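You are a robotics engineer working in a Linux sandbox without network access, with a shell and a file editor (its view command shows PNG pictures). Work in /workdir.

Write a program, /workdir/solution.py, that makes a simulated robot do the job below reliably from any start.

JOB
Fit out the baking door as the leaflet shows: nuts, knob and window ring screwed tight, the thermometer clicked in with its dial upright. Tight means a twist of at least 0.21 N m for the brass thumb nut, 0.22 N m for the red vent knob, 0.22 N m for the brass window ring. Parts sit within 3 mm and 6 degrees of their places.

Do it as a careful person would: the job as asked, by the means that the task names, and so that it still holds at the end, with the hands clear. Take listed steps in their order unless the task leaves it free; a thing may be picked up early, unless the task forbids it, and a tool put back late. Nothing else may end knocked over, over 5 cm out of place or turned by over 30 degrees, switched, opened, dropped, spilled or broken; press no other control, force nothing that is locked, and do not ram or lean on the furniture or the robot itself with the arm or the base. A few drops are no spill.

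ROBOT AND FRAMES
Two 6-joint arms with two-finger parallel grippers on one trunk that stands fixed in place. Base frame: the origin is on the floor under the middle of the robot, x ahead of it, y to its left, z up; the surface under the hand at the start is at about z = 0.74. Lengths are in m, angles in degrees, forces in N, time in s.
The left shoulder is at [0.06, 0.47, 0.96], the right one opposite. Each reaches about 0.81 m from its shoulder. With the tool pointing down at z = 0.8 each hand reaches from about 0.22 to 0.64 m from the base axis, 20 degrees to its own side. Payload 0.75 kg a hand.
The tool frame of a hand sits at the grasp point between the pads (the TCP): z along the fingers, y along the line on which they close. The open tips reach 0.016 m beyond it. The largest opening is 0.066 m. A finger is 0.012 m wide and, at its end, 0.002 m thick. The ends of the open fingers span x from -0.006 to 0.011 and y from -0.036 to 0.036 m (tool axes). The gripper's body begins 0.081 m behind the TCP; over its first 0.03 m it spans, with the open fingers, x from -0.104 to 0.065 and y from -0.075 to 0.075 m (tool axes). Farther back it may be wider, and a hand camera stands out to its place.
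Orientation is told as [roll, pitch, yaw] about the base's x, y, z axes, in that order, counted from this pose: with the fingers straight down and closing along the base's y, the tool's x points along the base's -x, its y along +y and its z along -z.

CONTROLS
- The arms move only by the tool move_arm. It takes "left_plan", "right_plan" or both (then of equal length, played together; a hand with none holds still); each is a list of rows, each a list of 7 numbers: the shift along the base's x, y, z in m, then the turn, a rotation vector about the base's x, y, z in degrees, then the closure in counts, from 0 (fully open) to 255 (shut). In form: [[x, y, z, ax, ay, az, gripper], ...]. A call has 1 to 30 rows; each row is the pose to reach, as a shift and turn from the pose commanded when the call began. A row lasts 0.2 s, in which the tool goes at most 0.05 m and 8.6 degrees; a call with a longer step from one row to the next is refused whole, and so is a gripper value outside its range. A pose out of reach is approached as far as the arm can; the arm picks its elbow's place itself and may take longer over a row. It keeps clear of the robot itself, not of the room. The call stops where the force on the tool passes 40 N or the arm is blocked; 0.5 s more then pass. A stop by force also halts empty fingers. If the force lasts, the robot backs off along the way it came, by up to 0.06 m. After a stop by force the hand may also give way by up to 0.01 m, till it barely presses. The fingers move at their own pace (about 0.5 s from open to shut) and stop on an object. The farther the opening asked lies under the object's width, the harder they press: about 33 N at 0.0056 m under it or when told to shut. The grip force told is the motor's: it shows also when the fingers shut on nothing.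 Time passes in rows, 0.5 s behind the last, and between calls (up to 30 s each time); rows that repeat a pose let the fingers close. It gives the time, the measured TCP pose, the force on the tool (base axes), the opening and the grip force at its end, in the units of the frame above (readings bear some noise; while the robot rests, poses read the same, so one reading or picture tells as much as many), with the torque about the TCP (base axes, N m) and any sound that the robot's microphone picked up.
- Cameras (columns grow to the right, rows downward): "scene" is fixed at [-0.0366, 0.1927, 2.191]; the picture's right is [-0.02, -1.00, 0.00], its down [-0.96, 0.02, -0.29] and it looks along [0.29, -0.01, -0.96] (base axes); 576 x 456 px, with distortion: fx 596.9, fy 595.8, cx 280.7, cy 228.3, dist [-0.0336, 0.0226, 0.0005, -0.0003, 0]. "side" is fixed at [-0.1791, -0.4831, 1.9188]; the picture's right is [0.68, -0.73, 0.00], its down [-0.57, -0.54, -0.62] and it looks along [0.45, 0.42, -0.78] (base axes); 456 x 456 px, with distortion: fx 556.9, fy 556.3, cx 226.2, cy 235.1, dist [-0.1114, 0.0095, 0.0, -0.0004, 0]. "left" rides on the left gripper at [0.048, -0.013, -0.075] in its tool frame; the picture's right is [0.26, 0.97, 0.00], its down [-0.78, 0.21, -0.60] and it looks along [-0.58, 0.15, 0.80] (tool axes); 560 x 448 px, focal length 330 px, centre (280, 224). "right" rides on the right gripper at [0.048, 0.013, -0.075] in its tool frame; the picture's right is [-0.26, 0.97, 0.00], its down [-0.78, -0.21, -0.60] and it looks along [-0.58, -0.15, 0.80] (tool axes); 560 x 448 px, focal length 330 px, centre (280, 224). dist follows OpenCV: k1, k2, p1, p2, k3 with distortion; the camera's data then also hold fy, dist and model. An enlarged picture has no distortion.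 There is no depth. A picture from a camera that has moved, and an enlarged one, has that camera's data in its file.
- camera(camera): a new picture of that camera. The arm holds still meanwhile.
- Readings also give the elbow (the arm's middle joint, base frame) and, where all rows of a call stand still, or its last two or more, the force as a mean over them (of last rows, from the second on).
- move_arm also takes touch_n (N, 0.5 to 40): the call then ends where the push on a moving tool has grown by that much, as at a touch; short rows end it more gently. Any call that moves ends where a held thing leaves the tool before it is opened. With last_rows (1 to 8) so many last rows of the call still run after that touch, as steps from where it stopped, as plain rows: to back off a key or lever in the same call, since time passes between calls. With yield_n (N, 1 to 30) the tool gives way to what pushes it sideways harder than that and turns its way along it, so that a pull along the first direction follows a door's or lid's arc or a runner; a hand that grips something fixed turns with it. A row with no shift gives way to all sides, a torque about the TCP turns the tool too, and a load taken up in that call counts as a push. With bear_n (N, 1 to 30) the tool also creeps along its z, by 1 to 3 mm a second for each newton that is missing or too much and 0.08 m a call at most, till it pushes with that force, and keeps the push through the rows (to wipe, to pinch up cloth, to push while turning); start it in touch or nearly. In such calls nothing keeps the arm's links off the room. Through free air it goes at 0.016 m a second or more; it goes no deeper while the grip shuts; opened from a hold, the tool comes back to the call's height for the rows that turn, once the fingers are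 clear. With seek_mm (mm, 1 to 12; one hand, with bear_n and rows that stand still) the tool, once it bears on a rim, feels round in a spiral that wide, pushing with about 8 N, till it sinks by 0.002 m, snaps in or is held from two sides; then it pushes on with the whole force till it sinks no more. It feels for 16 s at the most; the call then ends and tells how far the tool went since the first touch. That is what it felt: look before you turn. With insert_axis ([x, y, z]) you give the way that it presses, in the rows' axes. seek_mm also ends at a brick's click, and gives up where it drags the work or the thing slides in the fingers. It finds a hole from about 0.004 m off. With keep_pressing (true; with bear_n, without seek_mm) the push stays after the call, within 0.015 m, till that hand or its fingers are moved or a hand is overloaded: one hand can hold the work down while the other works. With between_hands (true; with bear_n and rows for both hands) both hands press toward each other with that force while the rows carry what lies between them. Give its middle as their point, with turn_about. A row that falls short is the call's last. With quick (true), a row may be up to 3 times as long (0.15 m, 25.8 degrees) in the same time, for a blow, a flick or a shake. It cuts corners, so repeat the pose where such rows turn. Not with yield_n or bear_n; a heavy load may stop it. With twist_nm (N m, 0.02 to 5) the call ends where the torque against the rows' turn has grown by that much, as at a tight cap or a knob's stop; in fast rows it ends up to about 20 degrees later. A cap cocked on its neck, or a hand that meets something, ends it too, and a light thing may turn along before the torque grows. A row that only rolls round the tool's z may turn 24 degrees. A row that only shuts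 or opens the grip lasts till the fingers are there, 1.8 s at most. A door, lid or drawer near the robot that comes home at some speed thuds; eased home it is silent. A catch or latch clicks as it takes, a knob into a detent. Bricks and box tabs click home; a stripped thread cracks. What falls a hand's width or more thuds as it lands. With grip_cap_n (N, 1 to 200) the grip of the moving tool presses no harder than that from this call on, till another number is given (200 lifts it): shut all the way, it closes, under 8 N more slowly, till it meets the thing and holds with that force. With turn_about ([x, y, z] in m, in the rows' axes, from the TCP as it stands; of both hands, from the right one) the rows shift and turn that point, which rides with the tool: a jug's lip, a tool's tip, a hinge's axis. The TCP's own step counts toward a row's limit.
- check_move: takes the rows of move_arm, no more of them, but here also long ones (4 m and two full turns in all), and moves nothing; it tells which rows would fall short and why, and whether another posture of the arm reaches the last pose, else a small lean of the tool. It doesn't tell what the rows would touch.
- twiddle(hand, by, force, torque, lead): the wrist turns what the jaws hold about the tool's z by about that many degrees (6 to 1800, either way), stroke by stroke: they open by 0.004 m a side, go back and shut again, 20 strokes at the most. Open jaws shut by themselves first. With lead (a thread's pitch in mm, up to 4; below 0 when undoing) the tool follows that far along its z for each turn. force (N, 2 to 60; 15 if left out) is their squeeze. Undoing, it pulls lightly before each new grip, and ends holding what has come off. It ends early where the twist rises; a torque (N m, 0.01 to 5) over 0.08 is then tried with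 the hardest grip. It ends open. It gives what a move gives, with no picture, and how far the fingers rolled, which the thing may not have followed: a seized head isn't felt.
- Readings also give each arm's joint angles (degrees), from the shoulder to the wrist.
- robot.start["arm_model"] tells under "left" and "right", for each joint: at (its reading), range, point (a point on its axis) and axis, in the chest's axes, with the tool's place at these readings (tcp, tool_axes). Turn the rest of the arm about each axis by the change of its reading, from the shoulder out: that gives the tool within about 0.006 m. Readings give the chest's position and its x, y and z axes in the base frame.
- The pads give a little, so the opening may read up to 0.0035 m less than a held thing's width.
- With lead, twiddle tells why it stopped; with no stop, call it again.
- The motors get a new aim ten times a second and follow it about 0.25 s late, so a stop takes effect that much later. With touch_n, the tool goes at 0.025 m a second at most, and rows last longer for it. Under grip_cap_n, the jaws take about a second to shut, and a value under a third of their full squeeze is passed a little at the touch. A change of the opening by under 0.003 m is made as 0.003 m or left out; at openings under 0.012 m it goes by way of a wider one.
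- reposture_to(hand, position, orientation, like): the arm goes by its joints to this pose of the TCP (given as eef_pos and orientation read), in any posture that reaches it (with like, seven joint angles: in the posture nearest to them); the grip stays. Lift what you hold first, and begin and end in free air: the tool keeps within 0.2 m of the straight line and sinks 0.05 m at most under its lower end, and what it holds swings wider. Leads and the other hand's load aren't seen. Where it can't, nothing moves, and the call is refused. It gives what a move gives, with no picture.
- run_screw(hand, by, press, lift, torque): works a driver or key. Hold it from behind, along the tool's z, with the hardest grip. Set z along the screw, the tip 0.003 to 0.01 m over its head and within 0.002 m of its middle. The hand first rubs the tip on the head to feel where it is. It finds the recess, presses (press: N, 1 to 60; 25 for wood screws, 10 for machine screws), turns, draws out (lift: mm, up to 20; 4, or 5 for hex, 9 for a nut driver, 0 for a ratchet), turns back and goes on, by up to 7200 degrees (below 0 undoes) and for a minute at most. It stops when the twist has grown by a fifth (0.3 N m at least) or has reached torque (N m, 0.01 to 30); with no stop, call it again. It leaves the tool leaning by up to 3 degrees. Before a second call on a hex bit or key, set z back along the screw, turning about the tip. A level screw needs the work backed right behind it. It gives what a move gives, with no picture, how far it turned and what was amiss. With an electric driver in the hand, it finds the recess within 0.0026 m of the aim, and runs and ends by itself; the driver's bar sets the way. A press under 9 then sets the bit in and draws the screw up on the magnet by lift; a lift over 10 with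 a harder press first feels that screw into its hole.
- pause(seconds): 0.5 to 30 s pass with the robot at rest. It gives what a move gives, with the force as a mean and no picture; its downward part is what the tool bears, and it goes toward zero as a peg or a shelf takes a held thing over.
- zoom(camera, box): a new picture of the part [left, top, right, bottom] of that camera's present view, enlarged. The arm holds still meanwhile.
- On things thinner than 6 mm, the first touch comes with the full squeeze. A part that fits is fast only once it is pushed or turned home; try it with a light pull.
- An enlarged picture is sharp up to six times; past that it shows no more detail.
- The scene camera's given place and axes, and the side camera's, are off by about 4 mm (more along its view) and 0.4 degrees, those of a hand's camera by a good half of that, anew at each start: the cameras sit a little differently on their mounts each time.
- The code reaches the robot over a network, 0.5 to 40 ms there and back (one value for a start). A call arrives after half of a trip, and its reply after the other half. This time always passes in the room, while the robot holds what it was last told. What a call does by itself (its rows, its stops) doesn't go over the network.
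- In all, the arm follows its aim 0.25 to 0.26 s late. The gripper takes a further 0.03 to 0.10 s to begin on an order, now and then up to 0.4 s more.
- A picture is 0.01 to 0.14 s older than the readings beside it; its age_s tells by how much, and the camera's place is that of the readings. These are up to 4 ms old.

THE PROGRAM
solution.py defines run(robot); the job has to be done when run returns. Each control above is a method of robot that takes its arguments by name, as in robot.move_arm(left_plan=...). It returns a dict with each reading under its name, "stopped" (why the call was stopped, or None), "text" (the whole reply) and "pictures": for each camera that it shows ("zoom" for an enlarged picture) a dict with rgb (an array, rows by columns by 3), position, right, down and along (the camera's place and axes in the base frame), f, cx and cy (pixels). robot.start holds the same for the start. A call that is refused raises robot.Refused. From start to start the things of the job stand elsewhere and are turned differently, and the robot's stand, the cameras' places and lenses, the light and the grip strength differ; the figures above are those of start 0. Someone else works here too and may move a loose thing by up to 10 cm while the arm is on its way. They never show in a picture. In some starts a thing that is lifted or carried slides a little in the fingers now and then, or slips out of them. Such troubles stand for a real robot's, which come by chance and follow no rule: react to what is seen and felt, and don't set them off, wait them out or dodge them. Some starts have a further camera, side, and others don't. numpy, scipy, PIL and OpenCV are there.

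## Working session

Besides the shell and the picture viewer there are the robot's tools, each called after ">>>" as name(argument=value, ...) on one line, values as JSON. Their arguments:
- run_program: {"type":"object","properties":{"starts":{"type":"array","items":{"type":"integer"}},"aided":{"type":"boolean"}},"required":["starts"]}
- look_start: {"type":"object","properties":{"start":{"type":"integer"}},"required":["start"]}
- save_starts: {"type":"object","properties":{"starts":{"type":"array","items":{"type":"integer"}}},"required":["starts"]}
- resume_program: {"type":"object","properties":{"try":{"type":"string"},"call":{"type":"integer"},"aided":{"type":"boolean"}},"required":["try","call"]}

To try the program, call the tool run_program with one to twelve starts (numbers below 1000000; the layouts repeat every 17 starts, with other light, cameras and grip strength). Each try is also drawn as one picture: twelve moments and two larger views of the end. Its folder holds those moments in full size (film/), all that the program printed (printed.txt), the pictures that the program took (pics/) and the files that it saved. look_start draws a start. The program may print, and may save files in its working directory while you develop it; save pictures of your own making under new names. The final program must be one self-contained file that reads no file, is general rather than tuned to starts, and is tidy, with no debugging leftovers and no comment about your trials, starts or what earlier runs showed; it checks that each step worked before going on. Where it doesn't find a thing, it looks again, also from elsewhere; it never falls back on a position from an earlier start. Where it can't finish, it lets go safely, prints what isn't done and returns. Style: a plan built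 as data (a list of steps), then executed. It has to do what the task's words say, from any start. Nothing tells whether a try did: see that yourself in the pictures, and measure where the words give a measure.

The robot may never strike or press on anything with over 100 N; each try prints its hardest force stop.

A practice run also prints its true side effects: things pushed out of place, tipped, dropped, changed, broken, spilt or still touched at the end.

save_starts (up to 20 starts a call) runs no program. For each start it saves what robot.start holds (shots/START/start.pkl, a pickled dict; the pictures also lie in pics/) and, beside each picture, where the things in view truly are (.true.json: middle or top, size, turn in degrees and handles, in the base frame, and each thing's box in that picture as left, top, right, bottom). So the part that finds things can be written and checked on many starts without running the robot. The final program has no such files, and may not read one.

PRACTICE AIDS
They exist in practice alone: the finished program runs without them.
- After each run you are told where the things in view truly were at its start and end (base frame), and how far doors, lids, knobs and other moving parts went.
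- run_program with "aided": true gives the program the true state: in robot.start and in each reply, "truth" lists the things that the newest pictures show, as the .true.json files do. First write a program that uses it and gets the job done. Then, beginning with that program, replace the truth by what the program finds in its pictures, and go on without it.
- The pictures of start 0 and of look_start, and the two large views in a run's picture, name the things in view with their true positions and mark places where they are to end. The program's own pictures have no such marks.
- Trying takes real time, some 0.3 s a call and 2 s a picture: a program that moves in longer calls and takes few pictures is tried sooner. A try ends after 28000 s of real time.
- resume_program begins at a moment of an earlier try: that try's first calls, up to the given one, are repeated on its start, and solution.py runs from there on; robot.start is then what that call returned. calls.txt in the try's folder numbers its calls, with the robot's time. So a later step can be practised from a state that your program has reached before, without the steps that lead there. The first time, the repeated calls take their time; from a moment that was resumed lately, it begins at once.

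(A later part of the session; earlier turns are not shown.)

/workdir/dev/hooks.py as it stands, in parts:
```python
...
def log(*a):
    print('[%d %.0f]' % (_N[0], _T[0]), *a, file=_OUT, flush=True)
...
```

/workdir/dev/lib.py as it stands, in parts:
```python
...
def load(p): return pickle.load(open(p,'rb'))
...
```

```bash
cd /workdir; cat src/40_arm.py src/60_room.py
```

```text
# ---------------------------------------------------------------------------------- one arm

FULL_OPENING = 0.066


class Arm:
    """Moves one arm to true poses.

    Each joint sticks until its aim leads it by more than its friction band, so the lead (play) is
    tracked and taken up whenever a joint has to turn back.
    """
    STIFFNESS = np.array([1.5, 1.45, 2.0, 0.2, 0.7, 0.18])
    MOUNT_SIGMA = np.array([2.5, 2.5, 2.5, 0.25, 0.25, 0.25])

    def __init__(self, robot, side):
        self.robot, self.side = robot, side
        self.outward = 1 if side == "left" else -1
        self.shoulder = np.array([0.06, 0.47 * self.outward, 0.96])
        self.nominal, self.chain = Chain(self.shoulder), Chain(self.shoulder)
        self.note(robot.start)
        self.aim, self.play = self.read_pose, np.zeros(6)
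        self.friction = np.ones(6)
        self.opening = FULL_OPENING
        self.told_mount = self.read_pose.inverse() @ View(robot.start["pictures"][side]).told
        self.mount = self.told_mount
        self.errors = np.zeros(len(Chain.SIGMA) + 6)
        self.sightings = []

    def note(self, reply):
        """Keep this arm's readings of a reply."""
        axes = Rotation.from_euler("xyz", reply[f"{self.side}_orientation"], degrees=True).as_matrix()
        self.read_pose = Pose(reply[f"{self.side}_eef_pos"], axes @ FINGERS_DOWN)
        self.q = self.nominal.joints(self.read_pose)
        self.width = float(reply[f"{self.side}_grip_width"])
        self.squeeze = float(reply[f"{self.side}_grip_force"])
        self.force = np.array(reply[f"{self.side}_ft_force"], float)
        self.torque = np.array(reply[f"{self.side}_torque"], float)
        self.stopped = reply.get("stopped")
        self.text = reply.get("text", "")

    @property
    def tool(self):
        return self.chain.tool(self.q)

    def band(self, q):
        upper, fore = np.sin(np.radians([q[1] + 11.3, q[1] + q[2]]))
        shoulder = max(0.45 + 0.9 * upper + 0.3 * fore, 0.5)
        return self.friction * [0.16, shoulder, 0.3 + 0.4 * fore, 0.28, 0.32, 0.22]

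    def slopes(self, q, point):
        """How a point (mm) of the tool frame and the tool's axes (degrees) move per degree of each joint."""
        tip = Pose(point)
        here = self.chain.tool(q) @ tip
        return np.column_stack([(self.chain.tool(q + 0.01 * e) @ tip).offset_from(here) / 0.01 for e in np.eye(6)])

    # -- motion

    def send(self, aims, **options):
        """Lead the arm's aim through these joint angles, in as many rows and calls as that needs."""
        poses, last = [], self.nominal.joints(self.aim)
        for q in aims:
            step = self.nominal.tool(q).offset_from(self.nominal.tool(last))
            parts = int(1 + max(norm(step[:3]) / 47, norm(step[3:]) / 8.3))
            poses += [self.nominal.tool(last + (q - last) * (k + 1) / parts) for k in range(parts)]
            last = q
        closure = 255 * (1 - self.opening / FULL_OPENING)
        while poses:
            rows = []
            while poses and len(rows) < 30 and not (rows and norm(rows[-1][3:6]) > 168):
                end = poses.pop(0)
                rows.append([*map(float, end.p - self.aim.p), *map(float, turn_of(end.R @ self.aim.R.T)), closure])
            self.note(self.robot.move_arm(**{f"{self.side}_plan": rows}, **options))
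            self.aim = end
            if self.stopped:
                return

    def drive(self, path, free=True, push=None, **options):
        """Take the joints through a path; push is a further lead of each joint at its end."""
        start, play = self.q, self.play.copy()
        centre = self.nominal.joints(self.aim) - start - play
        aims, last = [], start
        for q in path:
            moving = np.abs(q - last) > 0.02
            lead = np.where(moving, np.sign(q - last) * self.band(q), play)
            if not aims and np.abs(lead - play).max() > 0.5:
                aims.append(last + centre + play + 0.8 * (lead - play))
            last, play = np.where(moving, q, last), lead
            aims.append(last + centre + play)
        if push is not None:
            aims[-1] = aims[-1] + push
        self.send(aims, **options)
        if self.stopped:
            self.aim, self.play = self.read_pose, np.zeros(6)
            return
        before, self.play = self.play, aims[-1] - centre - self.q
        if free:
            band = self.band(self.q)
            travel = (self.q - start) * np.sign(play)
            moved = np.abs(self.q - start) > 0.1
            if np.abs(last - start).max() < 8:
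                turned = (travel > 0.1) & (before * np.sign(play) < -0.8 * band)
                gain = np.clip(np.abs(self.play - before) / (2 * band), 0.6, 1.6) ** 0.6
                self.friction *= np.where(turned, gain, 1)
            band = self.band(self.q)
            self.play = np.where(moved, np.sign(play) * band, np.clip(self.play, -band, band))

    def joints_for(self, goal, tip):
        """Joint angles that bring the tip to its goal, sparing shoulder and elbow a slight turn back."""
        q = self.chain.joints(goal)
        if q is None:
            raise Trouble(f"the {self.side} arm cannot reach that far")
        change = q - self.q
        spared = (np.abs(change) < np.where(change * self.play < 0, 0.35, 0.1)) & np.isin(range(6), (1, 2))
        if spared.any():
            slopes = self.slopes(q, tip) / np.array([0.1, 0.1, 1.0, 0.5, 0.5, 0.5])[:, None]
            q[~spared] += np.linalg.lstsq(slopes[:, ~spared], slopes[:, spared] @ change[spared], rcond=None)[0]
            q[spared] = self.q[spared]
        return q

    def glide(self, goal, tip=np.zeros(3), step=0.025, **options):
        """Move in a straight line, slowing toward the end."""
        start, end = self.tool, self.joints_for(goal, tip)
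        way = self.chain.tool(end).offset_from(start)
        count = int(1 + 1.4 * max(norm(way[:3]) * MM / step, norm(way[3:]) / 8))
        path = [self.chain.joints(start.nudged(way * np.sin(np.pi / 2 * k / count))) for k in range(1, count)]
        if any(q is None for q in path):
            raise Trouble(f"the {self.side} arm cannot reach that far")
        still = np.abs(end - self.q) < 1e-6
        self.drive([np.where(still, self.q, q) for q in path] + [end], **options)

    def swing(self, *stations):
        """Move joint by joint through these joint angles."""
        path, last = [], self.q
        for q in stations:
            way = self.chain.tool(q).offset_from(self.chain.tool(last))
            count = int(1 + max(norm(way[:3]) / 42, np.abs(q - last).max() / 8))
            path += [last + (q - last) * (k + 1) / count for k in range(count)]
            last = q
        self.drive(path + [last])

    def miss(self, goal, tip):
        return goal.apply(tip) - self.tool.apply(tip)

    def settle(self, goal, tip=np.zeros(3), within=0.4 * MM, **options):
        """Glide to the goal and correct until the tip stands over its place."""
        self.glide(goal, tip, **options)
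        for _ in range(5):
            miss = self.miss(goal, tip)
            if norm(miss[:2]) < within and abs(miss[2]) < 3 * within:
                return
            self.glide(goal, tip, **options)

    def grip(self, opening, rows=1, **options):
        self.opening = float(np.clip(opening, 0, FULL_OPENING))
        self.send([self.nominal.joints(self.aim)] * rows, **options)

    def regain_aim(self):
        """In free air: give the arm an aim that is known exactly."""
        angles = Rotation.from_matrix(self.read_pose.R @ FINGERS_DOWN).as_euler("xyz", degrees=True)
        self.aim, self.play = self.read_pose, np.zeros(6)
        self.note(self.robot.reposture_to(hand=self.side, position=self.aim.p.tolist(), orientation=angles.tolist()))

    # -- the hand camera

    def look(self, points=None):
        """A picture from the hand camera, enlarged around these points if any are given."""
        if points is None:
            picture = self.robot.camera(camera=self.side)["pictures"][self.side]
        else:
            local = (self.tool @ self.mount).local(points)
            pixels = np.array([280, 224]) + 330 * local[:, :2] / np.maximum(local[:, 2:], 0.01)
            half = np.array([1.25, 1]) * np.clip((np.ptp(pixels, axis=0) / [2.5, 2]).max(), 50, 224)
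            middle = np.clip((pixels.min(0) + pixels.max(0)) / 2, half, [560, 448] - half)
            box = np.r_[middle - half, middle + half].tolist()
            picture = self.robot.zoom(camera=self.side, box=box)["pictures"]["zoom"]
        view = View(picture)
        q = self.nominal.joints(view.told @ self.told_mount.inverse())
        self.play, self.q = self.play - (q - self.q), q
        view.pose = self.tool @ self.mount
        for hull in Hand.jaws(self.width):
            view.cover(self.tool.apply(hull), view.f / 110)
        return view

    def sight_fingers(self):
        """Find where the camera truly sits on the hand from the fingers' edges."""
        view = self.look()
        view.free[:] = 1
        match = Match(view, Hand.outline(self.width), lambda x: self.told_mount.nudged(x).inverse(),
                      self.MOUNT_SIGMA, (16, 10, 5, 3, 2), faint=5)
        if match.share < 0.6:
            return False
        self.sightings.append((None, self.told_mount.nudged(match.x), match.covariance(0.1, 0.02)))
        self.calibrate()
        return True

    def calibrate(self):
        """Fit the arm's and the camera's errors to all the camera poses that were measured."""
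        def misses(errors):
            chain, mount = Chain(self.shoulder, errors[:-6]), self.told_mount.nudged(errors[-6:])
            return np.concatenate([weight @ (mount if q is None else chain.tool(q) @ mount).offset_from(seen)
                                   for (q, seen, _), weight in zip(self.sightings, weights)] + [errors / sigma])

        sigma = np.r_[Chain.SIGMA, self.MOUNT_SIGMA]
        weights = [np.linalg.inv(np.linalg.cholesky(spread)) for _, _, spread in self.sightings]
        self.errors = least_squares(misses, self.errors, loss="soft_l1", f_scale=2.5, x_scale=sigma, max_nfev=12).x
        self.chain, self.mount = Chain(self.shoulder, self.errors[:-6]), self.told_mount.nudged(self.errors[-6:])

    def sight_door(self, door, hiding=(), rough=False):
        """Measure the camera's pose against the door and let the arm's model agree with it here."""
        view = self.look()
        for hull in hiding:
            view.cover(hull, 3)
        if rough:
            view.pose = turned_onto_spots(view, door.apply(DOOR.RIVETS))
        sigma, reaches = ([12, 12, 12, 3, 3, 3], (14, 9, 6, 3, 2)) if rough else ([2, 2, 2, 0.5, 0.5, 0.5], (8, 5, 3, 2))
        match = Match(view, DOOR.outline, lambda x: view.pose.nudged(x).inverse() @ door, sigma, reaches)
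        if match.share < 0.7 or match.count < (90 if rough else 35):
            return False
        self.sightings.append((self.q, view.pose.nudged(match.x), match.covariance(0.25, 0.05)))
        self.calibrate()
        eye = self.tool @ self.mount
        match = Match(view, DOOR.outline, lambda x: eye.nudged(x).inverse() @ door, [0.3] * 3 + [0.05] * 3, (3, 2))
        self.chain.base = eye.nudged(match.x) @ eye.inverse() @ self.chain.base
        return True


# ---------------------------------------------------------------------------------- room to move

CARRY_HEIGHT = TABLE + 0.125


def skin(hull, spacing):
    """Points all over the faces of an eight-cornered hull."""
    counts = [int(2 + max(norm(hull[a] - hull[b]), norm(hull[c] - hull[d])) / spacing)
              for a, b, c, d in ((0, 1, 4, 5), (0, 3, 4, 7), (0, 4, 2, 6))]
    cells = np.stack(np.meshgrid(*[np.linspace(0, 1, n) for n in counts]), -1).reshape(-1, 3)
    u, v, w = cells[((cells == 0) | (cells == 1)).any(1)].T[..., None]
    near, far = ((1 - v) * ((1 - u) * a + u * b) + v * ((1 - u) * d + u * c) for a, b, c, d in (hull[:4], hull[4:]))
    return (1 - w) * near + w * far


class Room:
    """The heights of everything on the bench, as they are and widened by growing margins."""
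    CELL, CORNER, CELLS = 2 * MM, np.array([-0.2, -0.9]), (600, 900)
    MARGINS = (3, 7, 14)
    FINGER = skin(Hand.FINGER, 6 * MM)
    CARRIAGE = skin(Hand.CARRIAGE, 12 * MM)
    BODY = np.vstack([skin(hull, 14 * MM) for hull in Hand.BODY])

    def __init__(self, hulls):
        heights = np.full(self.CELLS, TABLE, np.float32)
        for hull in sorted(hulls, key=lambda hull: hull[:, 2].max()):
            cv2.fillConvexPoly(heights, cv2.convexHull(self.cells(hull)[:, ::-1].astype(np.int32)), hull[:, 2].max())
        self.heights = [cv2.dilate(heights, cv2.getStructuringElement(cv2.MORPH_ELLIPSE, (k, k)))
                        for k in 2 * (np.array(self.MARGINS + (22,)) // 2) + 1]

    def cells(self, points):
        return np.round((points[:, :2] - self.CORNER) / self.CELL).astype(int)

    def intrusion(self, points, level):
        at = np.clip(self.cells(points), 0, np.array(self.CELLS) - 1)
        return float((self.heights[level][at[:, 0], at[:, 1]] - points[:, 2]).max())

    def crowding(self, tool, opening):
        """0 if the hand has ample room here, more as it nears something, infinite if it touches."""
        fingers = tool.apply(np.vstack(Hand.both(self.FINGER, opening)))
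        body = tool.apply(np.vstack(Hand.both(self.CARRIAGE, opening) + [self.BODY]))
        for level, cost in enumerate((np.inf, 25, 6)):
            if self.intrusion(fingers, level) > 0 or self.intrusion(body, level + 1) > -(4 + 5 * level) * MM:
                return cost
        return 0

    def lets_pass(self, arm, stations, load):
        """Whether the hand and the points of its load stay well clear on a swing through the stations."""
        points = np.vstack(Hand.both(self.FINGER, arm.width) + [self.BODY, load])
        for a, b in zip([arm.q] + stations, stations):
            for share in np.linspace(0, 1, int(3 + np.abs(b - a).max() / 3))[1:-1]:
                if self.intrusion(arm.chain.tool(a + share * (b - a)).apply(points), 2) > -8 * MM:
                    return False
        return True


@dataclass
class Grasp:
    """A way to hold a kind of part: the hand faces yaw in the part's frame and leans from its axis."""
    kind: Kind
    yaw: float
    lean: float

    def tool(self, pose):
        axes = tool_axes(self.yaw, self.lean)
        pads = MM * np.array([0 if self.lean == 0 and self.kind in (NUT, KNOB, RING) else 2.5, 0, 13])
        return pose @ Pose(self.kind.pinch * MM * UP - axes @ pads, axes)

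    @property
    def opening(self):
        return min((self.kind.width + 15) * MM, FULL_OPENING)


def aloft(tool, load=np.zeros((0, 3))):
    """The tool's pose straight above this one at which hand and load clear everything on the door."""
    lowest = tool.apply(np.vstack(Hand.jaws(FULL_OPENING) + Hand.BODY + [load]))[:, 2].min()
    return tool.raised(max(CARRY_HEIGHT - lowest, 0.02))


def strain(arm, room, grasp, pose):
    """How awkward it is for the arm to hold a part at this pose so; infinite if it cannot."""
    tool = grasp.tool(pose)
    leeway = arm.chain.leeway(tool)
    if leeway < 0 or tool.R[2, 2] > -0.3 or abs(tool.R[2, 1]) > 0.2:
        return np.inf
    load = tool.local(pose.apply(np.vstack(grasp.kind.shape.hulls)))
    leeway = min(leeway, arm.chain.leeway(aloft(tool, load)))
    if leeway < 0:
        return np.inf
    twist = np.abs(arm.chain.joints(tool)[[3, 5]]).sum()
    lean = angle_between(tool.R[:, 2], -UP)
    return room.crowding(tool, grasp.opening) + 0.3 * lean + 0.02 * twist + max(8 - leeway, 0)
```

```bash
cd /workdir; cat src/70_hands.py dev/e1.py dev/hooks.py dev/build.py dev/lib.py
```

```text
# ---------------------------------------------------------------------------------- handling

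NO_LOAD = np.zeros((0, 3))
LEVEL = ([1, 0, 0], [0, 1, 0])


def travel(arm, room, tool, load=NO_LOAD):
    """Rise clear of everything and swing to above the given pose."""
    if arm.tool.p[2] < aloft(arm.tool, load).p[2] - 0.025:
        arm.glide(aloft(arm.tool, load))
    goal = arm.chain.joints(aloft(tool, load))
    if goal is None:
        raise Trouble(f"the {arm.side} arm cannot reach that far")
    drawn_in = [drawn_back(arm, q) for q in (arm.q, goal)]
    for stations in ([goal], drawn_in[:1] + [goal], drawn_in[1:] + [goal], drawn_in + [goal]):
        if room.lets_pass(arm, stations, load):
            break
    arm.swing(*stations)
    if arm.stopped:
        raise Trouble(f"the {arm.side} arm was stopped on its way")


def drawn_back(arm, q):
    """Joint angles with the hand turned as it is, but higher up and at a middling reach."""
    _, wrist, tool = arm.chain.links(q)
    drawn = arm.shoulder + rot_z(q[0]) @ [0.38, 0, max(wrist[2] - arm.shoulder[2] + 0.06, 0.2)]
    back = arm.chain.joints(tool.shifted(drawn - wrist))
    return q if back is None else back


def parking(arm):
    """Out to the side, where the arm hides nothing on the bench."""
    return Pose(arm.shoulder + rot_z(78 * arm.outward) @ [0.36, 0, 0.05], tool_axes(78 * arm.outward))


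def calibrate(arm, room, door):
    """Look at the door with the hand turned in different ways until the arm's errors are known."""
    seen, fingers = 0, False
    for x, y, yaw, lean, roll, distance in ((-60, 60, 0, 15, 0, 0.33), (0, 0, 0, 12, 0, 0.29), (-20, 30, 65, 0, 15, 0.27),
                                            (-20, 30, -70, 5, -15, 0.27), (-70, 90, 150, -5, 0, 0.28),
                                            (-40, 40, -140, -5, 0, 0.28), (40, 0, -15, 25, 0, 0.27),
                                            (-60, 80, 30, 10, -10, 0.3), (-60, 80, -30, 10, 10, 0.3)):
        target = door.apply([x * MM, y * MM * arm.outward, DOOR.TOP])
        axes = tool_axes(heading(target - arm.shoulder) + yaw, lean) @ rot_x(roll)
        eye = target - distance * axes @ arm.mount.R @ unit([0, -0.27, 1])
        tool = Pose(eye - axes @ arm.mount.p, axes)
        tool = tool.shifted(unit((arm.shoulder - tool.p) * [1, 1, 0])
                            * max(norm(tool.p - Chain.HAND * axes[:, 2] - arm.shoulder) - 0.56, 0))
        if arm.chain.leeway(tool) < 0 or room.crowding(tool.raised(-0.03), FULL_OPENING):
            continue
        travel(arm, room, tool.raised(-0.02))
        fingers = fingers or arm.sight_fingers()
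        seen += arm.sight_door(door, rough=True)
        if seen >= 6 and fingers:
            break
    if seen < 4 or not fingers:
        raise Trouble(f"the {arm.side} camera could not make out the door")


def sight_part(arm, part, reach=16 * MM):
    """Fit a part that rests near where it is thought to be."""
    corners = np.vstack(part.hulls)
    view = arm.look(np.vstack([corners + shift for shift in grid(reach, reach, LEVEL)]))
    turns = np.arange(-6, 7, 3) if part.kind.period or part.pose.tilt > 20 else [0]
    guesses = [part.pose.turned_about(part.middle, rot_z(turn)) for turn in turns]
    pose, match = locate(view, part.kind.shape, guesses, grid(reach, MM, LEVEL), MM, [5, 5, 1.5, 0.3, 0.3, 4])
    return pose if match.share > 0.45 and match.count > 25 else None


def sight_held(arm, part, hold):
    """Fit the held part in the hand's picture; gives its pose in the tool frame."""
    tool, shape = arm.tool, part.kind.shape
    corners = hold.apply(np.vstack(shape.hulls))
    view = arm.look(tool.apply(np.vstack([corners + shift for shift in grid(4 * MM, 4 * MM, np.eye(3))])))
    tool = arm.tool
    pinch = hold.apply(part.kind.pinch * MM * UP)
    guesses = [tool @ hold.turned_about(pinch, rot_y(turn)) for turn in (-8, -4, 0, 4, 8)]
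    shifts = grid(6 * MM, 0.6 * MM, tool.R.T[[0, 2]])
    pose, match = locate(view, shape, guesses, shifts, 0.8 * MM, [3, 0.7, 3, 1, 4, 2], tool.R)
    if match.share < 0.45 or match.count < 25:
        raise Trouble(f"the {part.kind.name} is not in the hand as it should be")
    return tool.inverse() @ pose


def take(arm, room, part, grasp):
    """Pick the part up; gives its pose in the tool frame."""
    arm.opening = FULL_OPENING
    travel(arm, room, grasp.tool(part.pose))
    arm.glide(grasp.tool(part.pose).raised(0.06))
    pose = sight_part(arm, part)
    if pose is None:
        raise Trouble(f"the {part.kind.name} is not where it was")
    part.pose = pose
    tool = grasp.tool(pose)
    arm.opening = grasp.opening
    arm.settle(tool.raised(np.vstack(part.hulls)[:, 2].max() - part.middle[2] + 10 * MM), within=0.8 * MM)
    arm.settle(tool, within=0.6 * MM, step=0.01)
    arm.grip(0, rows=3)
    if abs(arm.width / MM - part.kind.width + 1.5) > 3.5:
        arm.grip(grasp.opening, rows=2)
        raise Trouble(f"the fingers did not close on the {part.kind.name}")
    return arm.tool.inverse() @ pose


def pressing(arm, point, newtons):
    """The joints' leads with which this point of the tool frame presses straight down."""
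    return -newtons * arm.slopes(arm.q, point)[2] * MM * np.degrees(1) / arm.STIFFNESS


def lower(arm, home, tip, entry, force=4):
    """Feed a held part down its guide, by short steps at first; gives how far above home it stopped."""
    stalls = 0
    while stalls < 3:
        height = -arm.miss(home, tip)[2]
        step = 3 * MM if height > entry - 6 * MM or stalls else float(np.clip(height - 2 * MM, 3 * MM, 12 * MM))
        arm.glide(home.raised(height - step), tip, step=6 * MM, free=False,
                  push=pressing(arm, tip, force * stalls / 2) if stalls else None)
        gained = height + arm.miss(home, tip)[2]
        stalls = stalls + 1 if gained < 0.3 * step else 0
        if height - gained < -1 * MM or stalls and height - gained < 1.2 * MM:
            break
    return -arm.miss(home, tip)[2]


def bring(arm, room, door, hiding, part, hold, seat, entry):
    """Carry the part to just over its guide, aimed by sight; gives its pose in the tool frame."""
    load = hold.apply(np.vstack(part.kind.shape.hulls))
    over = (seat @ hold.inverse()).raised(entry)
    travel(arm, room, over, load)
    arm.glide(over.raised(min(0.025, arm.tool.p[2] - over.p[2] - 0.005)))
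    hold = sight_held(arm, part, hold)
    part.pose = arm.tool @ hold
    arm.sight_door(door, hiding + part.hulls)
    arm.settle((seat @ hold.inverse()).raised(entry + 3 * MM), hold.p, within=0.3 * MM, step=0.008)
    return hold


def let_go(arm, grasp):
    arm.grip(grasp.opening, rows=2)
    arm.glide(arm.tool.raised(0.05), step=0.015)
    arm.opening = FULL_OPENING
def door_hulls(door):
    return [door.apply(DOOR.rim)] + [door.apply(ring_of(r, top) + [x, y, 0]) for x, y, r, top in DOOR.posts]
def run(robot):
    try: run1(Spy(robot))
    except Exception: log(_tb.format_exc()); print(_tb.format_exc()[-600:])
    dump()
def run1(robot):
    T = robot.start['truth']; seen = []; parts = []
    for t in T:
        if (t['name'], t['centre']) in seen: continue
        seen.append((t['name'], t['centre']))
        if t['name'] == 'baking door': door = Pose([*t['centre'][:2], TABLE])
        elif t['name'] in NAMES and t['tilt'] < 5: parts.append(Part(NAMES[t['name']], Pose([*t['centre'][:2], TABLE], rot_z(t['yaw']))))
    L, R = Arm(robot, 'left'), Arm(robot, 'right')
    def room(but=None): return Room(door_hulls(door) + [h for p in parts if p is not but for h in p.hulls] + [rectangle(-200, 200, -800, 800, 830)])
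    left = door.p[1] > 0.1; A = L if left else R
    for a in (R, L): travel(a, room(), parking(a))
    log('play', A.play, 'aim-q', A.nominal.joints(A.aim) - A.q); A.regain_aim(); log('after regain aim-q', A.nominal.joints(A.aim) - A.q, A.force)
    robot.camera(camera='scene')
    calibrate(A, room(), door); log('errors', A.errors)
    def at(p, z=0): return Pose(door.apply(p) + z * MM * UP)
    if left: steps = [(SPACER, at(DOOR.STUDS[0]), 71), (SPACER, at(DOOR.STUDS[1]), 71), (BAR, Pose(door.apply(DOOR.STUDS.mean(0)) + 36 * MM * UP, rot_z(90)), 35), (NUT, at(DOOR.STUDS[0], 58), 13)]
    else: steps = [(GLASS, at(DOOR.WINDOW), 4), (DISC, at(DOOR.VENT), 47), (COLLAR, at(DOOR.VENT, 18), 29), (KNOB, at(DOOR.VENT, 34), 13)]
    for kind, seat, entry in steps:
        best = (np.inf,)
        for part in [p for p in parts if p.kind is kind and not p.fitted]:
            rm = room(part)
            for lean in (0, 8, 16, 24):
                for yaw in (range(0, 360, 15) if kind is not BAR else (0, 180)):
                    g = Grasp(kind, yaw, lean); c = strain(A, rm, g, part.pose)
                    if c >= best[0]: continue
                    for turn in np.arange(0, 360, kind.period or 15):
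                        s = Pose(seat.p, rot_z(turn) @ seat.R); c2 = c + strain(A, rm, g, s)
                        if c2 < best[0]: best = (c2, part, g, s)
        if best[0] == np.inf: log('no way', kind.name); continue
        c, part, g, seat = best; rm = room(part); log('=====', kind.name, c, g.yaw, g.lean, seat.yaw)
        hold = take(A, rm, part, g)
        hold = bring(A, rm, door, [h for p in parts if p.fitted for h in p.hulls], part, hold, seat, entry * MM)
        h = lower(A, seat @ hold.inverse(), hold.p, entry * MM); log('stopped at', h * 1e3)
        part.pose = A.tool @ hold; part.fitted = True
        try: sight_held(A, part, hold)
        except Trouble: pass
        if kind in (NUT, KNOB):
            for by, tq in ((90, None), (180, None), (360, None), (720, None), (1080, 0.3)):
                r = robot.twiddle(hand=A.side, by=by, lead=1.25, **({'torque': tq} if tq else {})); A.note(r)
                log('twiddle', by, A.q, (A.tool @ hold).p * 1e3, A.torque, A.width); sight_part(A, part, 3 * MM)
            A.aim = A.read_pose; A.play *= 0
        let_go(A, g)
        sight_part(A, part, 4 * MM)
    travel(A, room(), parking(A)); robot.camera(camera='scene')
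import pickle as _pk, time as _time, traceback as _tb
np.set_printoptions(precision=2, suppress=True, linewidth=220)
_OUT = open('dev.txt', 'w'); _REC = []; _T = [0.0]; _N = [0]
def log(*a):
    print('[%d %.0f]' % (_N[0], _T[0]), *a, file=_OUT, flush=True)
class Spy:
    def __init__(s, robot): s._r = robot; s.start = robot.start; s.Refused = robot.Refused
    def __getattr__(s, name):
        f = getattr(s._r, name)
        def g(**k):
            r = f(**k); _N[0] += 1
            if r.get('time') is not None: _T[0] = r['time']
            if name not in ('camera', 'zoom'):
                head = r['text'].split('time:')[0].strip(); tail = r['text'].split('chest axes')[-1].split('\n', 1)[1:]
                if head or r.get('stopped') or tail: log('  TEXT', name, r.get('stopped'), '|', head, '|', tail)
            if r.get('truth'): s.truth = r['truth']
            return r
        return g
def _wrap(owner, name, after):
    f = owner[name] if isinstance(owner, dict) else getattr(owner, name)
    def g(*a, **k):
        r = f(*a, **k); after(r, *a, **k); return r
    if isinstance(owner, dict): owner[name] = g
    else: setattr(owner, name, g)
def _keep(tag, view, **more):
    _REC.append(dict(tag=tag, n=_N[0], png=cv2.imencode('.png', view.rgb)[1].tobytes(), f=view.f, c=view.centre, p=view.pose.p, R=view.pose.R, free=np.packbits(view.free), **more))
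def _after_locate(r, view, shape, guesses, *a, **k):
    pose, m = r; name = [k.name for k in KINDS if k.shape is shape]
    log('locate', name, 'share %.2f n %d sc %.2f' % (m.share, m.count, m.scatter), 'd', pose.offset_from(guesses[len(guesses) // 2]), 'p', pose.p * 1e3, 'tilt %.1f' % pose.tilt)
    g = guesses[len(guesses) // 2]
    _keep('locate', view, kind=name, pp=pose.p, pR=pose.R, gp=g.p, gR=g.R, px=m.pixels(m.rows[:, :3], m.x) if m.count else None, good=m.good if m.count else None)
_wrap(globals(), 'locate', _after_locate)
_sd = Arm.sight_door
def _sight_door(self, *a, **k):
    t = self.tool; n = len(self.sightings); r = _sd(self, *a, **k); log('door', self.side, r, self.tool.offset_from(t)); return r
Arm.sight_door = _sight_door
def _after_glide(r, self, goal, tip=np.zeros(3), **k):
    log('  glide', self.side[0], 'z %.1f' % (goal.apply(tip)[2] * 1e3), 'miss', self.miss(goal, tip) * 1e3, goal.offset_from(self.tool)[3:], 'play', self.play, 'F', self.force, 'w %.1f' % (self.width * 1e3), 'push' if k.get('push') is not None else '')
_wrap(Arm, 'glide', _after_glide)
_wrap(Arm, 'grip', lambda r, self, *a, **k: log('  grip', a, k, 'w %.1f' % (self.width * 1e3), self.squeeze))
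_wrap(Arm, 'swing', lambda r, self, *st: log('  swing', len(st), 'q', self.q.round(0), 'miss', self.chain.tool(st[-1]).offset_from(self.tool), 'fr', self.friction))
def dump():
    _pk.dump(_REC, open('rec.pkl', 'wb'))
NAMES = {'long ceramic spacer': SPACER, 'wooden handle bar': BAR, 'steel vent disc': DISC, 'short brass collar': COLLAR, 'round sight glass': GLASS,
         'stepped ceramic bush': BUSH, 'brass thumb nut': NUT, 'red vent knob': KNOB, 'brass window ring': RING, 'oven thermometer': THERMOMETER}
"""python3 dev/build.py [tail.py ...]: concatenates src (+ dev hooks and tails) into solution.py"""
import glob,sys
s=''.join(open(f).read() for f in sorted(glob.glob('/workdir/src/*.py')))
if len(sys.argv)>1:
    s+='\n\n'+open('/workdir/dev/hooks.py').read()
    for t in sys.argv[1:]:s+='\n\n'+open(t).read()
compile(s,'s','exec');open('/workdir/solution.py','w').write(s);print(len(s.splitlines()),'lines')
import glob,pickle,json,sys,os
for _f in sorted(glob.glob('/workdir/src/*.py')):
    exec(compile(open(_f).read(),_f,'exec'))
np.set_printoptions(precision=2,suppress=True,linewidth=200)
def load(p): return pickle.load(open(p,'rb'))
def tp(r,h):return Pose(r[h+'_eef_pos'],Rotation.from_euler('xyz',r[h+'_orientation'],degrees=True).as_matrix()@FINGERS_DOWN)
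def truth(s): return json.load(open('/workdir/shots/%d/pics/000_scene.true.json'%(s%17)))['things']
```

View /workdir/start0/pics/000_scene.png

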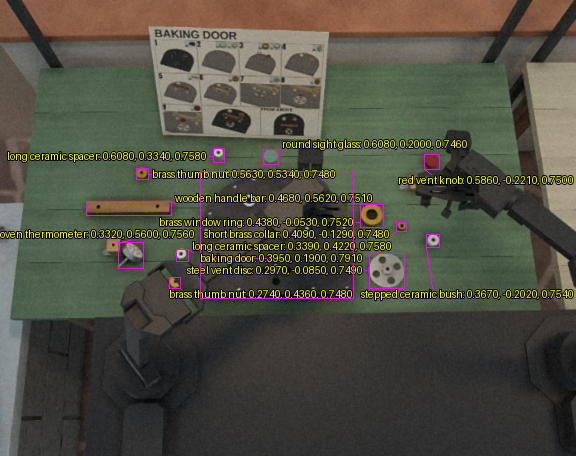

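```bash
cd /workdir; ls runs runs/004_start0 runs/006_start1 runs/006_start1/pics | head -120; cat dev/show.py dev/b2.py dev/fake.py dev/e2.py; cat shots/0/pics/000_scene.true.json | head -c 1500
```

```text
runs:
002_start0
003_start11
004_start0
004_start12
004_start2
004_start7
005_start1
005_start2
005_start5
006_start1
006_start7
007_start3
007_start5

runs/004_start0:
calls.txt
film
film.png
log.pkl
pics
printed.txt
solution.py

runs/006_start1:
calls.txt
dev.txt
film
film.png
pics
printed.txt
rec.pkl
solution.py

runs/006_start1/pics:
000_left.json
000_left.png
000_right.json
000_right.png
000_scene.json
000_scene.png
000_side.json
000_side.png
008_scene.json
008_scene.png
010_left.json
010_left.png
011_left.json
011_left.png
014_left.json
014_left.png
016_left.json
016_left.png
019_left.json
019_left.png
023_left.json
023_left.png
027_left.json
027_left.png
032_zoom.json
032_zoom.png
046_zoom.json
046_zoom.png
047_left.json
047_left.png
070_zoom.json
070_zoom.png
074_zoom.json
074_zoom.png
077_zoom.json
077_zoom.png
092_zoom.json
092_zoom.png
093_left.json
093_left.png
114_zoom.json
114_zoom.png
118_zoom.json
118_zoom.png
122_zoom.json
122_zoom.png
132_zoom.json
132_zoom.png
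133_left.json
133_left.png
155_zoom.json
155_zoom.png
159_zoom.json
159_zoom.png
162_zoom.json
162_zoom.png
170_zoom.json
170_zoom.png
171_left.json
171_left.png
180_zoom.json
180_zoom.png
182_zoom.json
182_zoom.png
185_zoom.json
185_zoom.png
188_zoom.json
188_zoom.png
191_zoom.json
191_zoom.png
193_zoom.json
193_zoom.png
196_zoom.json
196_zoom.png
200_scene.json
200_scene.png
"""python3 dev/show.py rec.pkl idx,idx,... [cols] [size] : overlays of logged fits -> /tmp/m1.png"""
import sys,pickle,cv2,numpy as np
ims=[];S=int(sys.argv[4]) if len(sys.argv)>4 else 330;cols=int(sys.argv[3]) if len(sys.argv)>3 else 5
for f,sel in zip(sys.argv[1].split('+'),sys.argv[2].split('+')):
  R=pickle.load(open(f if f.endswith('pkl') else 'runs/%s/rec.pkl'%f,'rb'))
  sel=None if sel=='all' else [int(x) for x in sel.split(',')]
  for e in R:
    if sel and e['n'] not in sel:continue
    im=cv2.imdecode(np.frombuffer(e['png'],np.uint8),1);h,w=im.shape[:2]
    im=np.clip(im*1.25,0,255).astype(np.uint8);fr=np.unpackbits(e['free'])[:h*w].reshape(h,w);im[cv2.Canny(fr*255,50,100)>0]=(255,0,255)
    if e.get('px') is not None:
        for p,g in zip(e['px'],e['good']):cv2.circle(im,tuple(int(a) for a in np.round(p)),2,(0,0,255) if g else (255,0,0),-1)
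    im=cv2.resize(im,(S,int(S*.8)),interpolation=cv2.INTER_AREA);cv2.putText(im,'%d %s'%(e['n'],e['tag']),(4,14),0,.45,(255,255,0),1);ims.append(im)
ims+=[ims[0]*0]*(-len(ims)%cols)
cv2.imwrite('/tmp/m1.png',np.vstack([np.hstack(ims[i:i+cols]) for i in range(0,len(ims),cols)])[...,::-1])
exec(open('/workdir/dev/lib.py').read())
LOG=load('runs/005_start2/log.pkl')
SH={
'long ceramic spacer':Turned([(4.5,1.5),(5.8,0),(12,0),(12,36),(5.8,36),(4.5,34.5)]),
'brass thumb nut':Turned([(4.3,0),(14.6,0),(14.6,14.8),(13.4,16),(4.3,16)]),
'oven thermometer':Turned([(0,0),(3,3),(3,43),(7,43),(7,49),(25.5,49),(27,50.5),(27,65),(0,65)]),
'steel vent disc':Turned([(4.5,0),(44,0),(44,3),(12,3),(12,18),(4.5,18)]),
'short brass collar':Turned([(5,1.2),(6.2,0),(9.5,0),(9.5,16),(6.2,16),(5,14.8)]),
'round sight glass':Turned([(0,0),(19,0),(19,13),(0,13)]),
'stepped ceramic bush':Turned([(3.4,0),(7,0),(7,16),(14,16),(14,28),(5.2,28),(3.4,26)]),
'red vent knob':Turned([(4.3,0),(17.6,0),(17.6,17.5),(14,21),(0,21)]),
'brass window ring':Turned([(23.5,0),(27.6,0),(27.6,22.6),(26.2,24),(14.5,24),(14.5,21),(23.5,21)]),
}
exec(open('/tmp/sh.py').read()) if os.path.exists('/tmp/sh.py') else 0
T=truth(2);ims={}
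for e in LOG:
    n=e['tag'][:-1]
    if n not in SH or 'therm' in n:continue
    sh=SH[n];v=View(e['pic']);t=[t for t in T if t['name']==n][0];P=Pose([*t['centre'][:2],TABLE])
    # coarse: shift search
    o=sh.outline(P.local(v.pose.p));g=cv2.GaussianBlur(v.smooth,(0,0),1.5);gx=cv2.Sobel(g,-1,1,0);gy=cv2.Sobel(g,-1,0,1);mag=np.minimum(np.sqrt((gx**2+gy**2).sum(2)),40);mag=cv2.GaussianBlur(mag,(0,0),2)
    best=(0,)
    for dx in range(-20,21):
      for dy in range(-20,21):
        for dz in(-12,-6,0,6,12):
            d=v.pose.R@[dx*MM,dy*MM,dz*MM];u=np.clip(v.project(P.apply(o.points)+d),0,v.size-1).astype(int);s=mag[u[:,1],u[:,0]].mean()
            if s>best[0]:best=(s,d)
    P=P.shifted(best[1])
    for reaches in((12,8),(6,4),(3,3)):
        m=Match(v,sh.outline(P.local(v.pose.p)),lambda x:v.pose.inverse()@P.nudged(np.r_[x,0]),[10,10,10,4,4],reaches,faint=4);P=P.nudged(np.r_[m.x,0])
    print(n,m.share,m.scatter,P.tilt)
    u=v.project(P.apply(m.rows[:,:3]));c=v.project(P.apply([0,0,sh.height/2]));r=1.1*np.abs(u-c).max();k=200/r
    im=cv2.warpAffine(v.rgb,np.array([[k,0,200-c[0]*k],[0,k,200-c[1]*k]]),(400,400),flags=cv2.INTER_CUBIC);im=np.clip(im*1.3,0,255).astype(np.uint8)
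    for p,gd in zip((u-c)*k+200,m.good):cv2.circle(im,tuple(int(a) for a in np.round(p)),1,(0,0,255) if gd else (255,0,0),-1)
    ims.setdefault(n,[]).append(im)
L=[i for v in ims.values() for i in v];L+=[L[0]*0]*(16-len(L))
cv2.imwrite('/tmp/m1.png',np.vstack([np.hstack(L[i:i+4]) for i in range(0,16,4)])[...,::-1])
"""kinematic stand-in: checks that a dev program runs up to its first picture"""
import sys,pickle,os,numpy as np
from scipy.spatial.transform import Rotation as Rot
os.chdir('/tmp');ns={};exec(compile(open('/workdir/solution.py').read(),'solution.py','exec'),ns)
n=int(sys.argv[1]);import json
class R:
    class Refused(Exception):pass
    def __init__(s):
        s.start=pickle.load(open(f'/workdir/shots/{n}/start.pkl','rb'));s.start['truth']=json.load(open(f'/workdir/shots/{n}/pics/000_scene.true.json'))['things'];s.r=dict(s.start)
    def move_arm(s,**k):
        for h in('left','right'):
            P=k.get(h+'_plan')
            if P:
                P=np.array(P);assert len(P)<=30;Q=np.vstack([np.zeros(7),P]);assert np.linalg.norm(np.diff(Q[:,:3],axis=0),axis=1).max()<=.05
                r=Rot.from_rotvec(Q[:,3:6],degrees=True);assert np.degrees((r[1:]*r[:-1].inv()).magnitude()).max()<=8.6
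                s.r[h+'_eef_pos']=np.array(s.r[h+'_eef_pos'])+P[-1,:3];s.r[h+'_orientation']=(r[-1]*Rot.from_euler('xyz',s.r[h+'_orientation'],degrees=True)).as_euler('xyz',degrees=True);print(h,len(P),end=';')
        return s.r
    def reposture_to(s,**k):return s.r
    def camera(s,camera):return s.r
    def zoom(s,camera,box):return {'pictures':{'zoom':s.r['pictures'][camera]}}
ns['run'](R())
def run(robot):
    robot = Spy(robot); A = Arm(robot, 'left'); D = []
    def go(tag, *aims):
        A.send(list(aims)); D.append((tag, aims[-1].copy(), A.q.copy(), A.read_pose.p, A.force, A.torque))
    A.swing(A.nominal.joints(Pose([.45, .25, .97], tool_axes(-30)))); A.regain_aim()
    A.swing(A.nominal.joints(Pose([.45, .25, .92], tool_axes(-30))))
    q0 = A.nominal.joints(A.aim); E = np.eye(6); B = np.array([.5, 2.2, 1.3, .7, .8, .6]); s = np.array([1, 1, 1, 1, -1, 1])
    if robot.start['left_eef_pos'][2] > 0 and len(robot.start['truth']) and abs([t for t in robot.start['truth'] if t['name'] == 'wooden handle bar'][0]['centre'][0] - .484) < .002:
        q = q0 + s * 0.5; go('pre', q - s * B, q)
        for j in (0, 1, 2, 4):
            for k in range(14): q = q + s[j] * E[j] * 0.03; go('stair%d' % j, q)
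        for j in (0, 1, 2, 3, 4):
            for k in range(12): q = q - s[j] * E[j] * B[j] / 7; go('back%d' % j, q)
    else:
        rng = np.random.default_rng(0)
        for mode in ('fast', 'slow', 'slower'):
            for k in range(14):
                q = q0 + rng.uniform(-.15, .15, 6); b = q - 1.5 * s * B
                go(mode, *{'fast': [b, b, q], 'slow': [b, b, q - .5 * s * B, q - .15 * s * B, q], 'slower': [b, b, q - .6 * s * B, q - .3 * s * B, q - .15 * s * B, q - .05 * s * B, q, q]}[mode])
        for n in (1, 2, 4):
            for k in range(6):
                a = q0 + s * B * (-1) ** k; q = q0 + s * B * (-1) ** (k + 1)
                go('rev%d' % n, *[q + (a - q) * (1 - (i + 1) / n) ** 2 for i in range(n)])
        for k in range(4): A.note(robot.pause(seconds=1)); D.append(('rest', q.copy(), A.q.copy(), A.read_pose.p, A.force, A.torque))
    _pk.dump(D, open('D.pkl', 'wb'))
{"time_s": 0.0, "things": [{"name": "long ceramic spacer", "centre": [0.608, 0.334, 0.758], "size": [0.024, 0.024, 0.036], "yaw": 108.0, "tilt": 0, "foot_top_z": [0.74, 0.776], "box": [213, 148, 224, 162]}, {"name": "long ceramic spacer", "centre": [0.339, 0.422, 0.758], "size": [0.024, 0.024, 0.036], "yaw": -89.0, "tilt": 0, "foot_top_z": [0.74, 0.776], "box": [176, 249, 188, 261]}, {"name": "wooden handle bar", "centre": [0.468, 0.562, 0.751], "size": [0.21, 0.03, 0.022], "yaw": -90.0, "tilt": 0, "foot_top_z": [0.74, 0.762], "box": [86, 201, 171, 215]}, {"name": "steel vent disc", "centre": [0.297, -0.085, 0.749], "size": [0.088, 0.088, 0.018], "yaw": -71.0, "tilt": 0, "foot_top_z": [0.74, 0.758], "box": [369, 253, 404, 288]}, {"name": "short brass collar", "centre": [0.409, -0.129, 0.748], "size": [0.019, 0.019, 0.016], "yaw": -66.0, "tilt": 0, "foot_top_z": [0.74, 0.756],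 "box": [396, 222, 406, 231]}, {"name": "round sight glass", "centre": [0.608, 0.2, 0.746], "size": [0.038, 0.038, 0.013], "yaw": 107.0, "tilt": 0, "foot_top_z": [0.74, 0.753], "box": [263, 149, 278, 164]}, {"name": "stepped ceramic bush", "centre": [0.367, -0.202, 0.754], "size": [0.028, 0.028, 0.028], "yaw": -124.0, "tilt": 0, "foot_top_z": [0.74, 0.768], "box": [426, 234, 439, 247]}, {"name": "brass thumb nut", "centre": [0.274, 0.436, 0.748], "size": [0.03, 0.03, 0.016], "yaw": 132.0, "tilt": 0, "foot_top_z": [0.74, 0.756], "box": [169, 277, 180, 288]}, {"name": "brass thumb nut", "centre": [0.563, 0.
```

```bash
cd /workdir; python3 - <<'E'
import pickle
for r in ('006_start1','006_start7'):
    R=pickle.load(open(f'runs/{r}/rec.pkl','rb'));print(r,[(e['n'],e['kind'][0][:6]) for e in R])
L=pickle.load(open('runs/005_start2/log.pkl','rb'));print([e['tag'] for e in L])
E
rm -f /tmp/sh.py; python3 dev/b2.py
```

```text
006_start1 [(25, 'spacer'), (36, 'spacer'), (57, 'spacer'), (60, 'spacer'), (63, 'spacer'), (75, 'spacer'), (95, 'spacer'), (98, 'spacer'), (101, 'handle'), (110, 'handle'), (131, 'handle'), (134, 'handle'), (137, 'thumb '), (144, 'thumb '), (153, 'thumb '), (155, 'thumb '), (157, 'thumb '), (159, 'thumb '), (161, 'thumb '), (163, 'thumb '), (166, 'thumb ')]
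006_start7 [(24, 'sight '), (36, 'sight '), (48, 'sight '), (51, 'sight '), (55, 'vent d'), (64, 'vent d'), (86, 'vent d'), (89, 'vent d'), (93, 'vent k'), (105, 'vent k'), (119, 'vent k'), (121, 'vent k'), (123, 'vent k'), (125, 'vent k'), (127, 'vent k'), (129, 'vent k'), (132, 'vent k')]
['long ceramic spacer', 'long ceramic spacerz', 'long ceramic spacer', 'long ceramic spacerz', 'brass thumb nut', 'brass thumb nutz', 'brass thumb nut', 'brass thumb nutz', 'oven thermometer', 'oven thermometerz', 'oven thermometer', 'oven thermometerz', 'wooden handle bar', 'wooden handle barz', 'wooden handle bar', 'wooden handle barz', 'steel vent disc', 'steel vent discz', 'steel vent disc', 'steel vent discz', 'short brass collar', 'short brass collarz', 'short brass collar', 'short brass collarz', 'round sight glass', 'round sight glassz', 'round sight glass', 'round sight glassz', 'stepped ceramic bush', 'stepped ceramic bushz', 'stepped ceramic bush', 'stepped ceramic bushz', 'red vent knob', 'red vent knobz', 'brass window ring', 'brass window ringz', 'brass window ring', 'brass window ringz']
long ceramic spacer 0.904 0.563188483475423 4.956824571043743
long ceramic spacer 0.6428571428571429 0.4270951687248516 5.974010065290417
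brass thumb nut 0.7709923664122137 0.5995933738254121 6.097603321263174
brass thumb nut 0.5967741935483871 0.5409342016815039 3.184672605438573
steel vent disc 0.5621890547263682 0.5193319740403122 2.4932606758806872
steel vent disc 0.5885167464114832 0.47035901246711437 3.9626791151512517
short brass collar 0.5855855855855856 0.5153358444062217 3.397908459313398
short brass collar 0.6893203883495146 0.49627457857209106 4.453011281345033
round sight glass 0.8076923076923077 0.5752555169224436 1.1023643918592798
round sight glass 0.7625 0.5206813945157968 5.013120744619087
stepped ceramic bush 0.7522123893805309 0.4764553034133022 2.5818257883655593
stepped ceramic bush 0.746031746031746 0.4753154683030041 4.7463222633135205
red vent knob 0.6460176991150443 0.3224083111557764 5.074770106024408
brass window ring 0.6188524590163934 0.5832892182601943 3.2491761722470933
brass window ring 0.5981735159817352 0.6029329063010612 4.353978534192634
```

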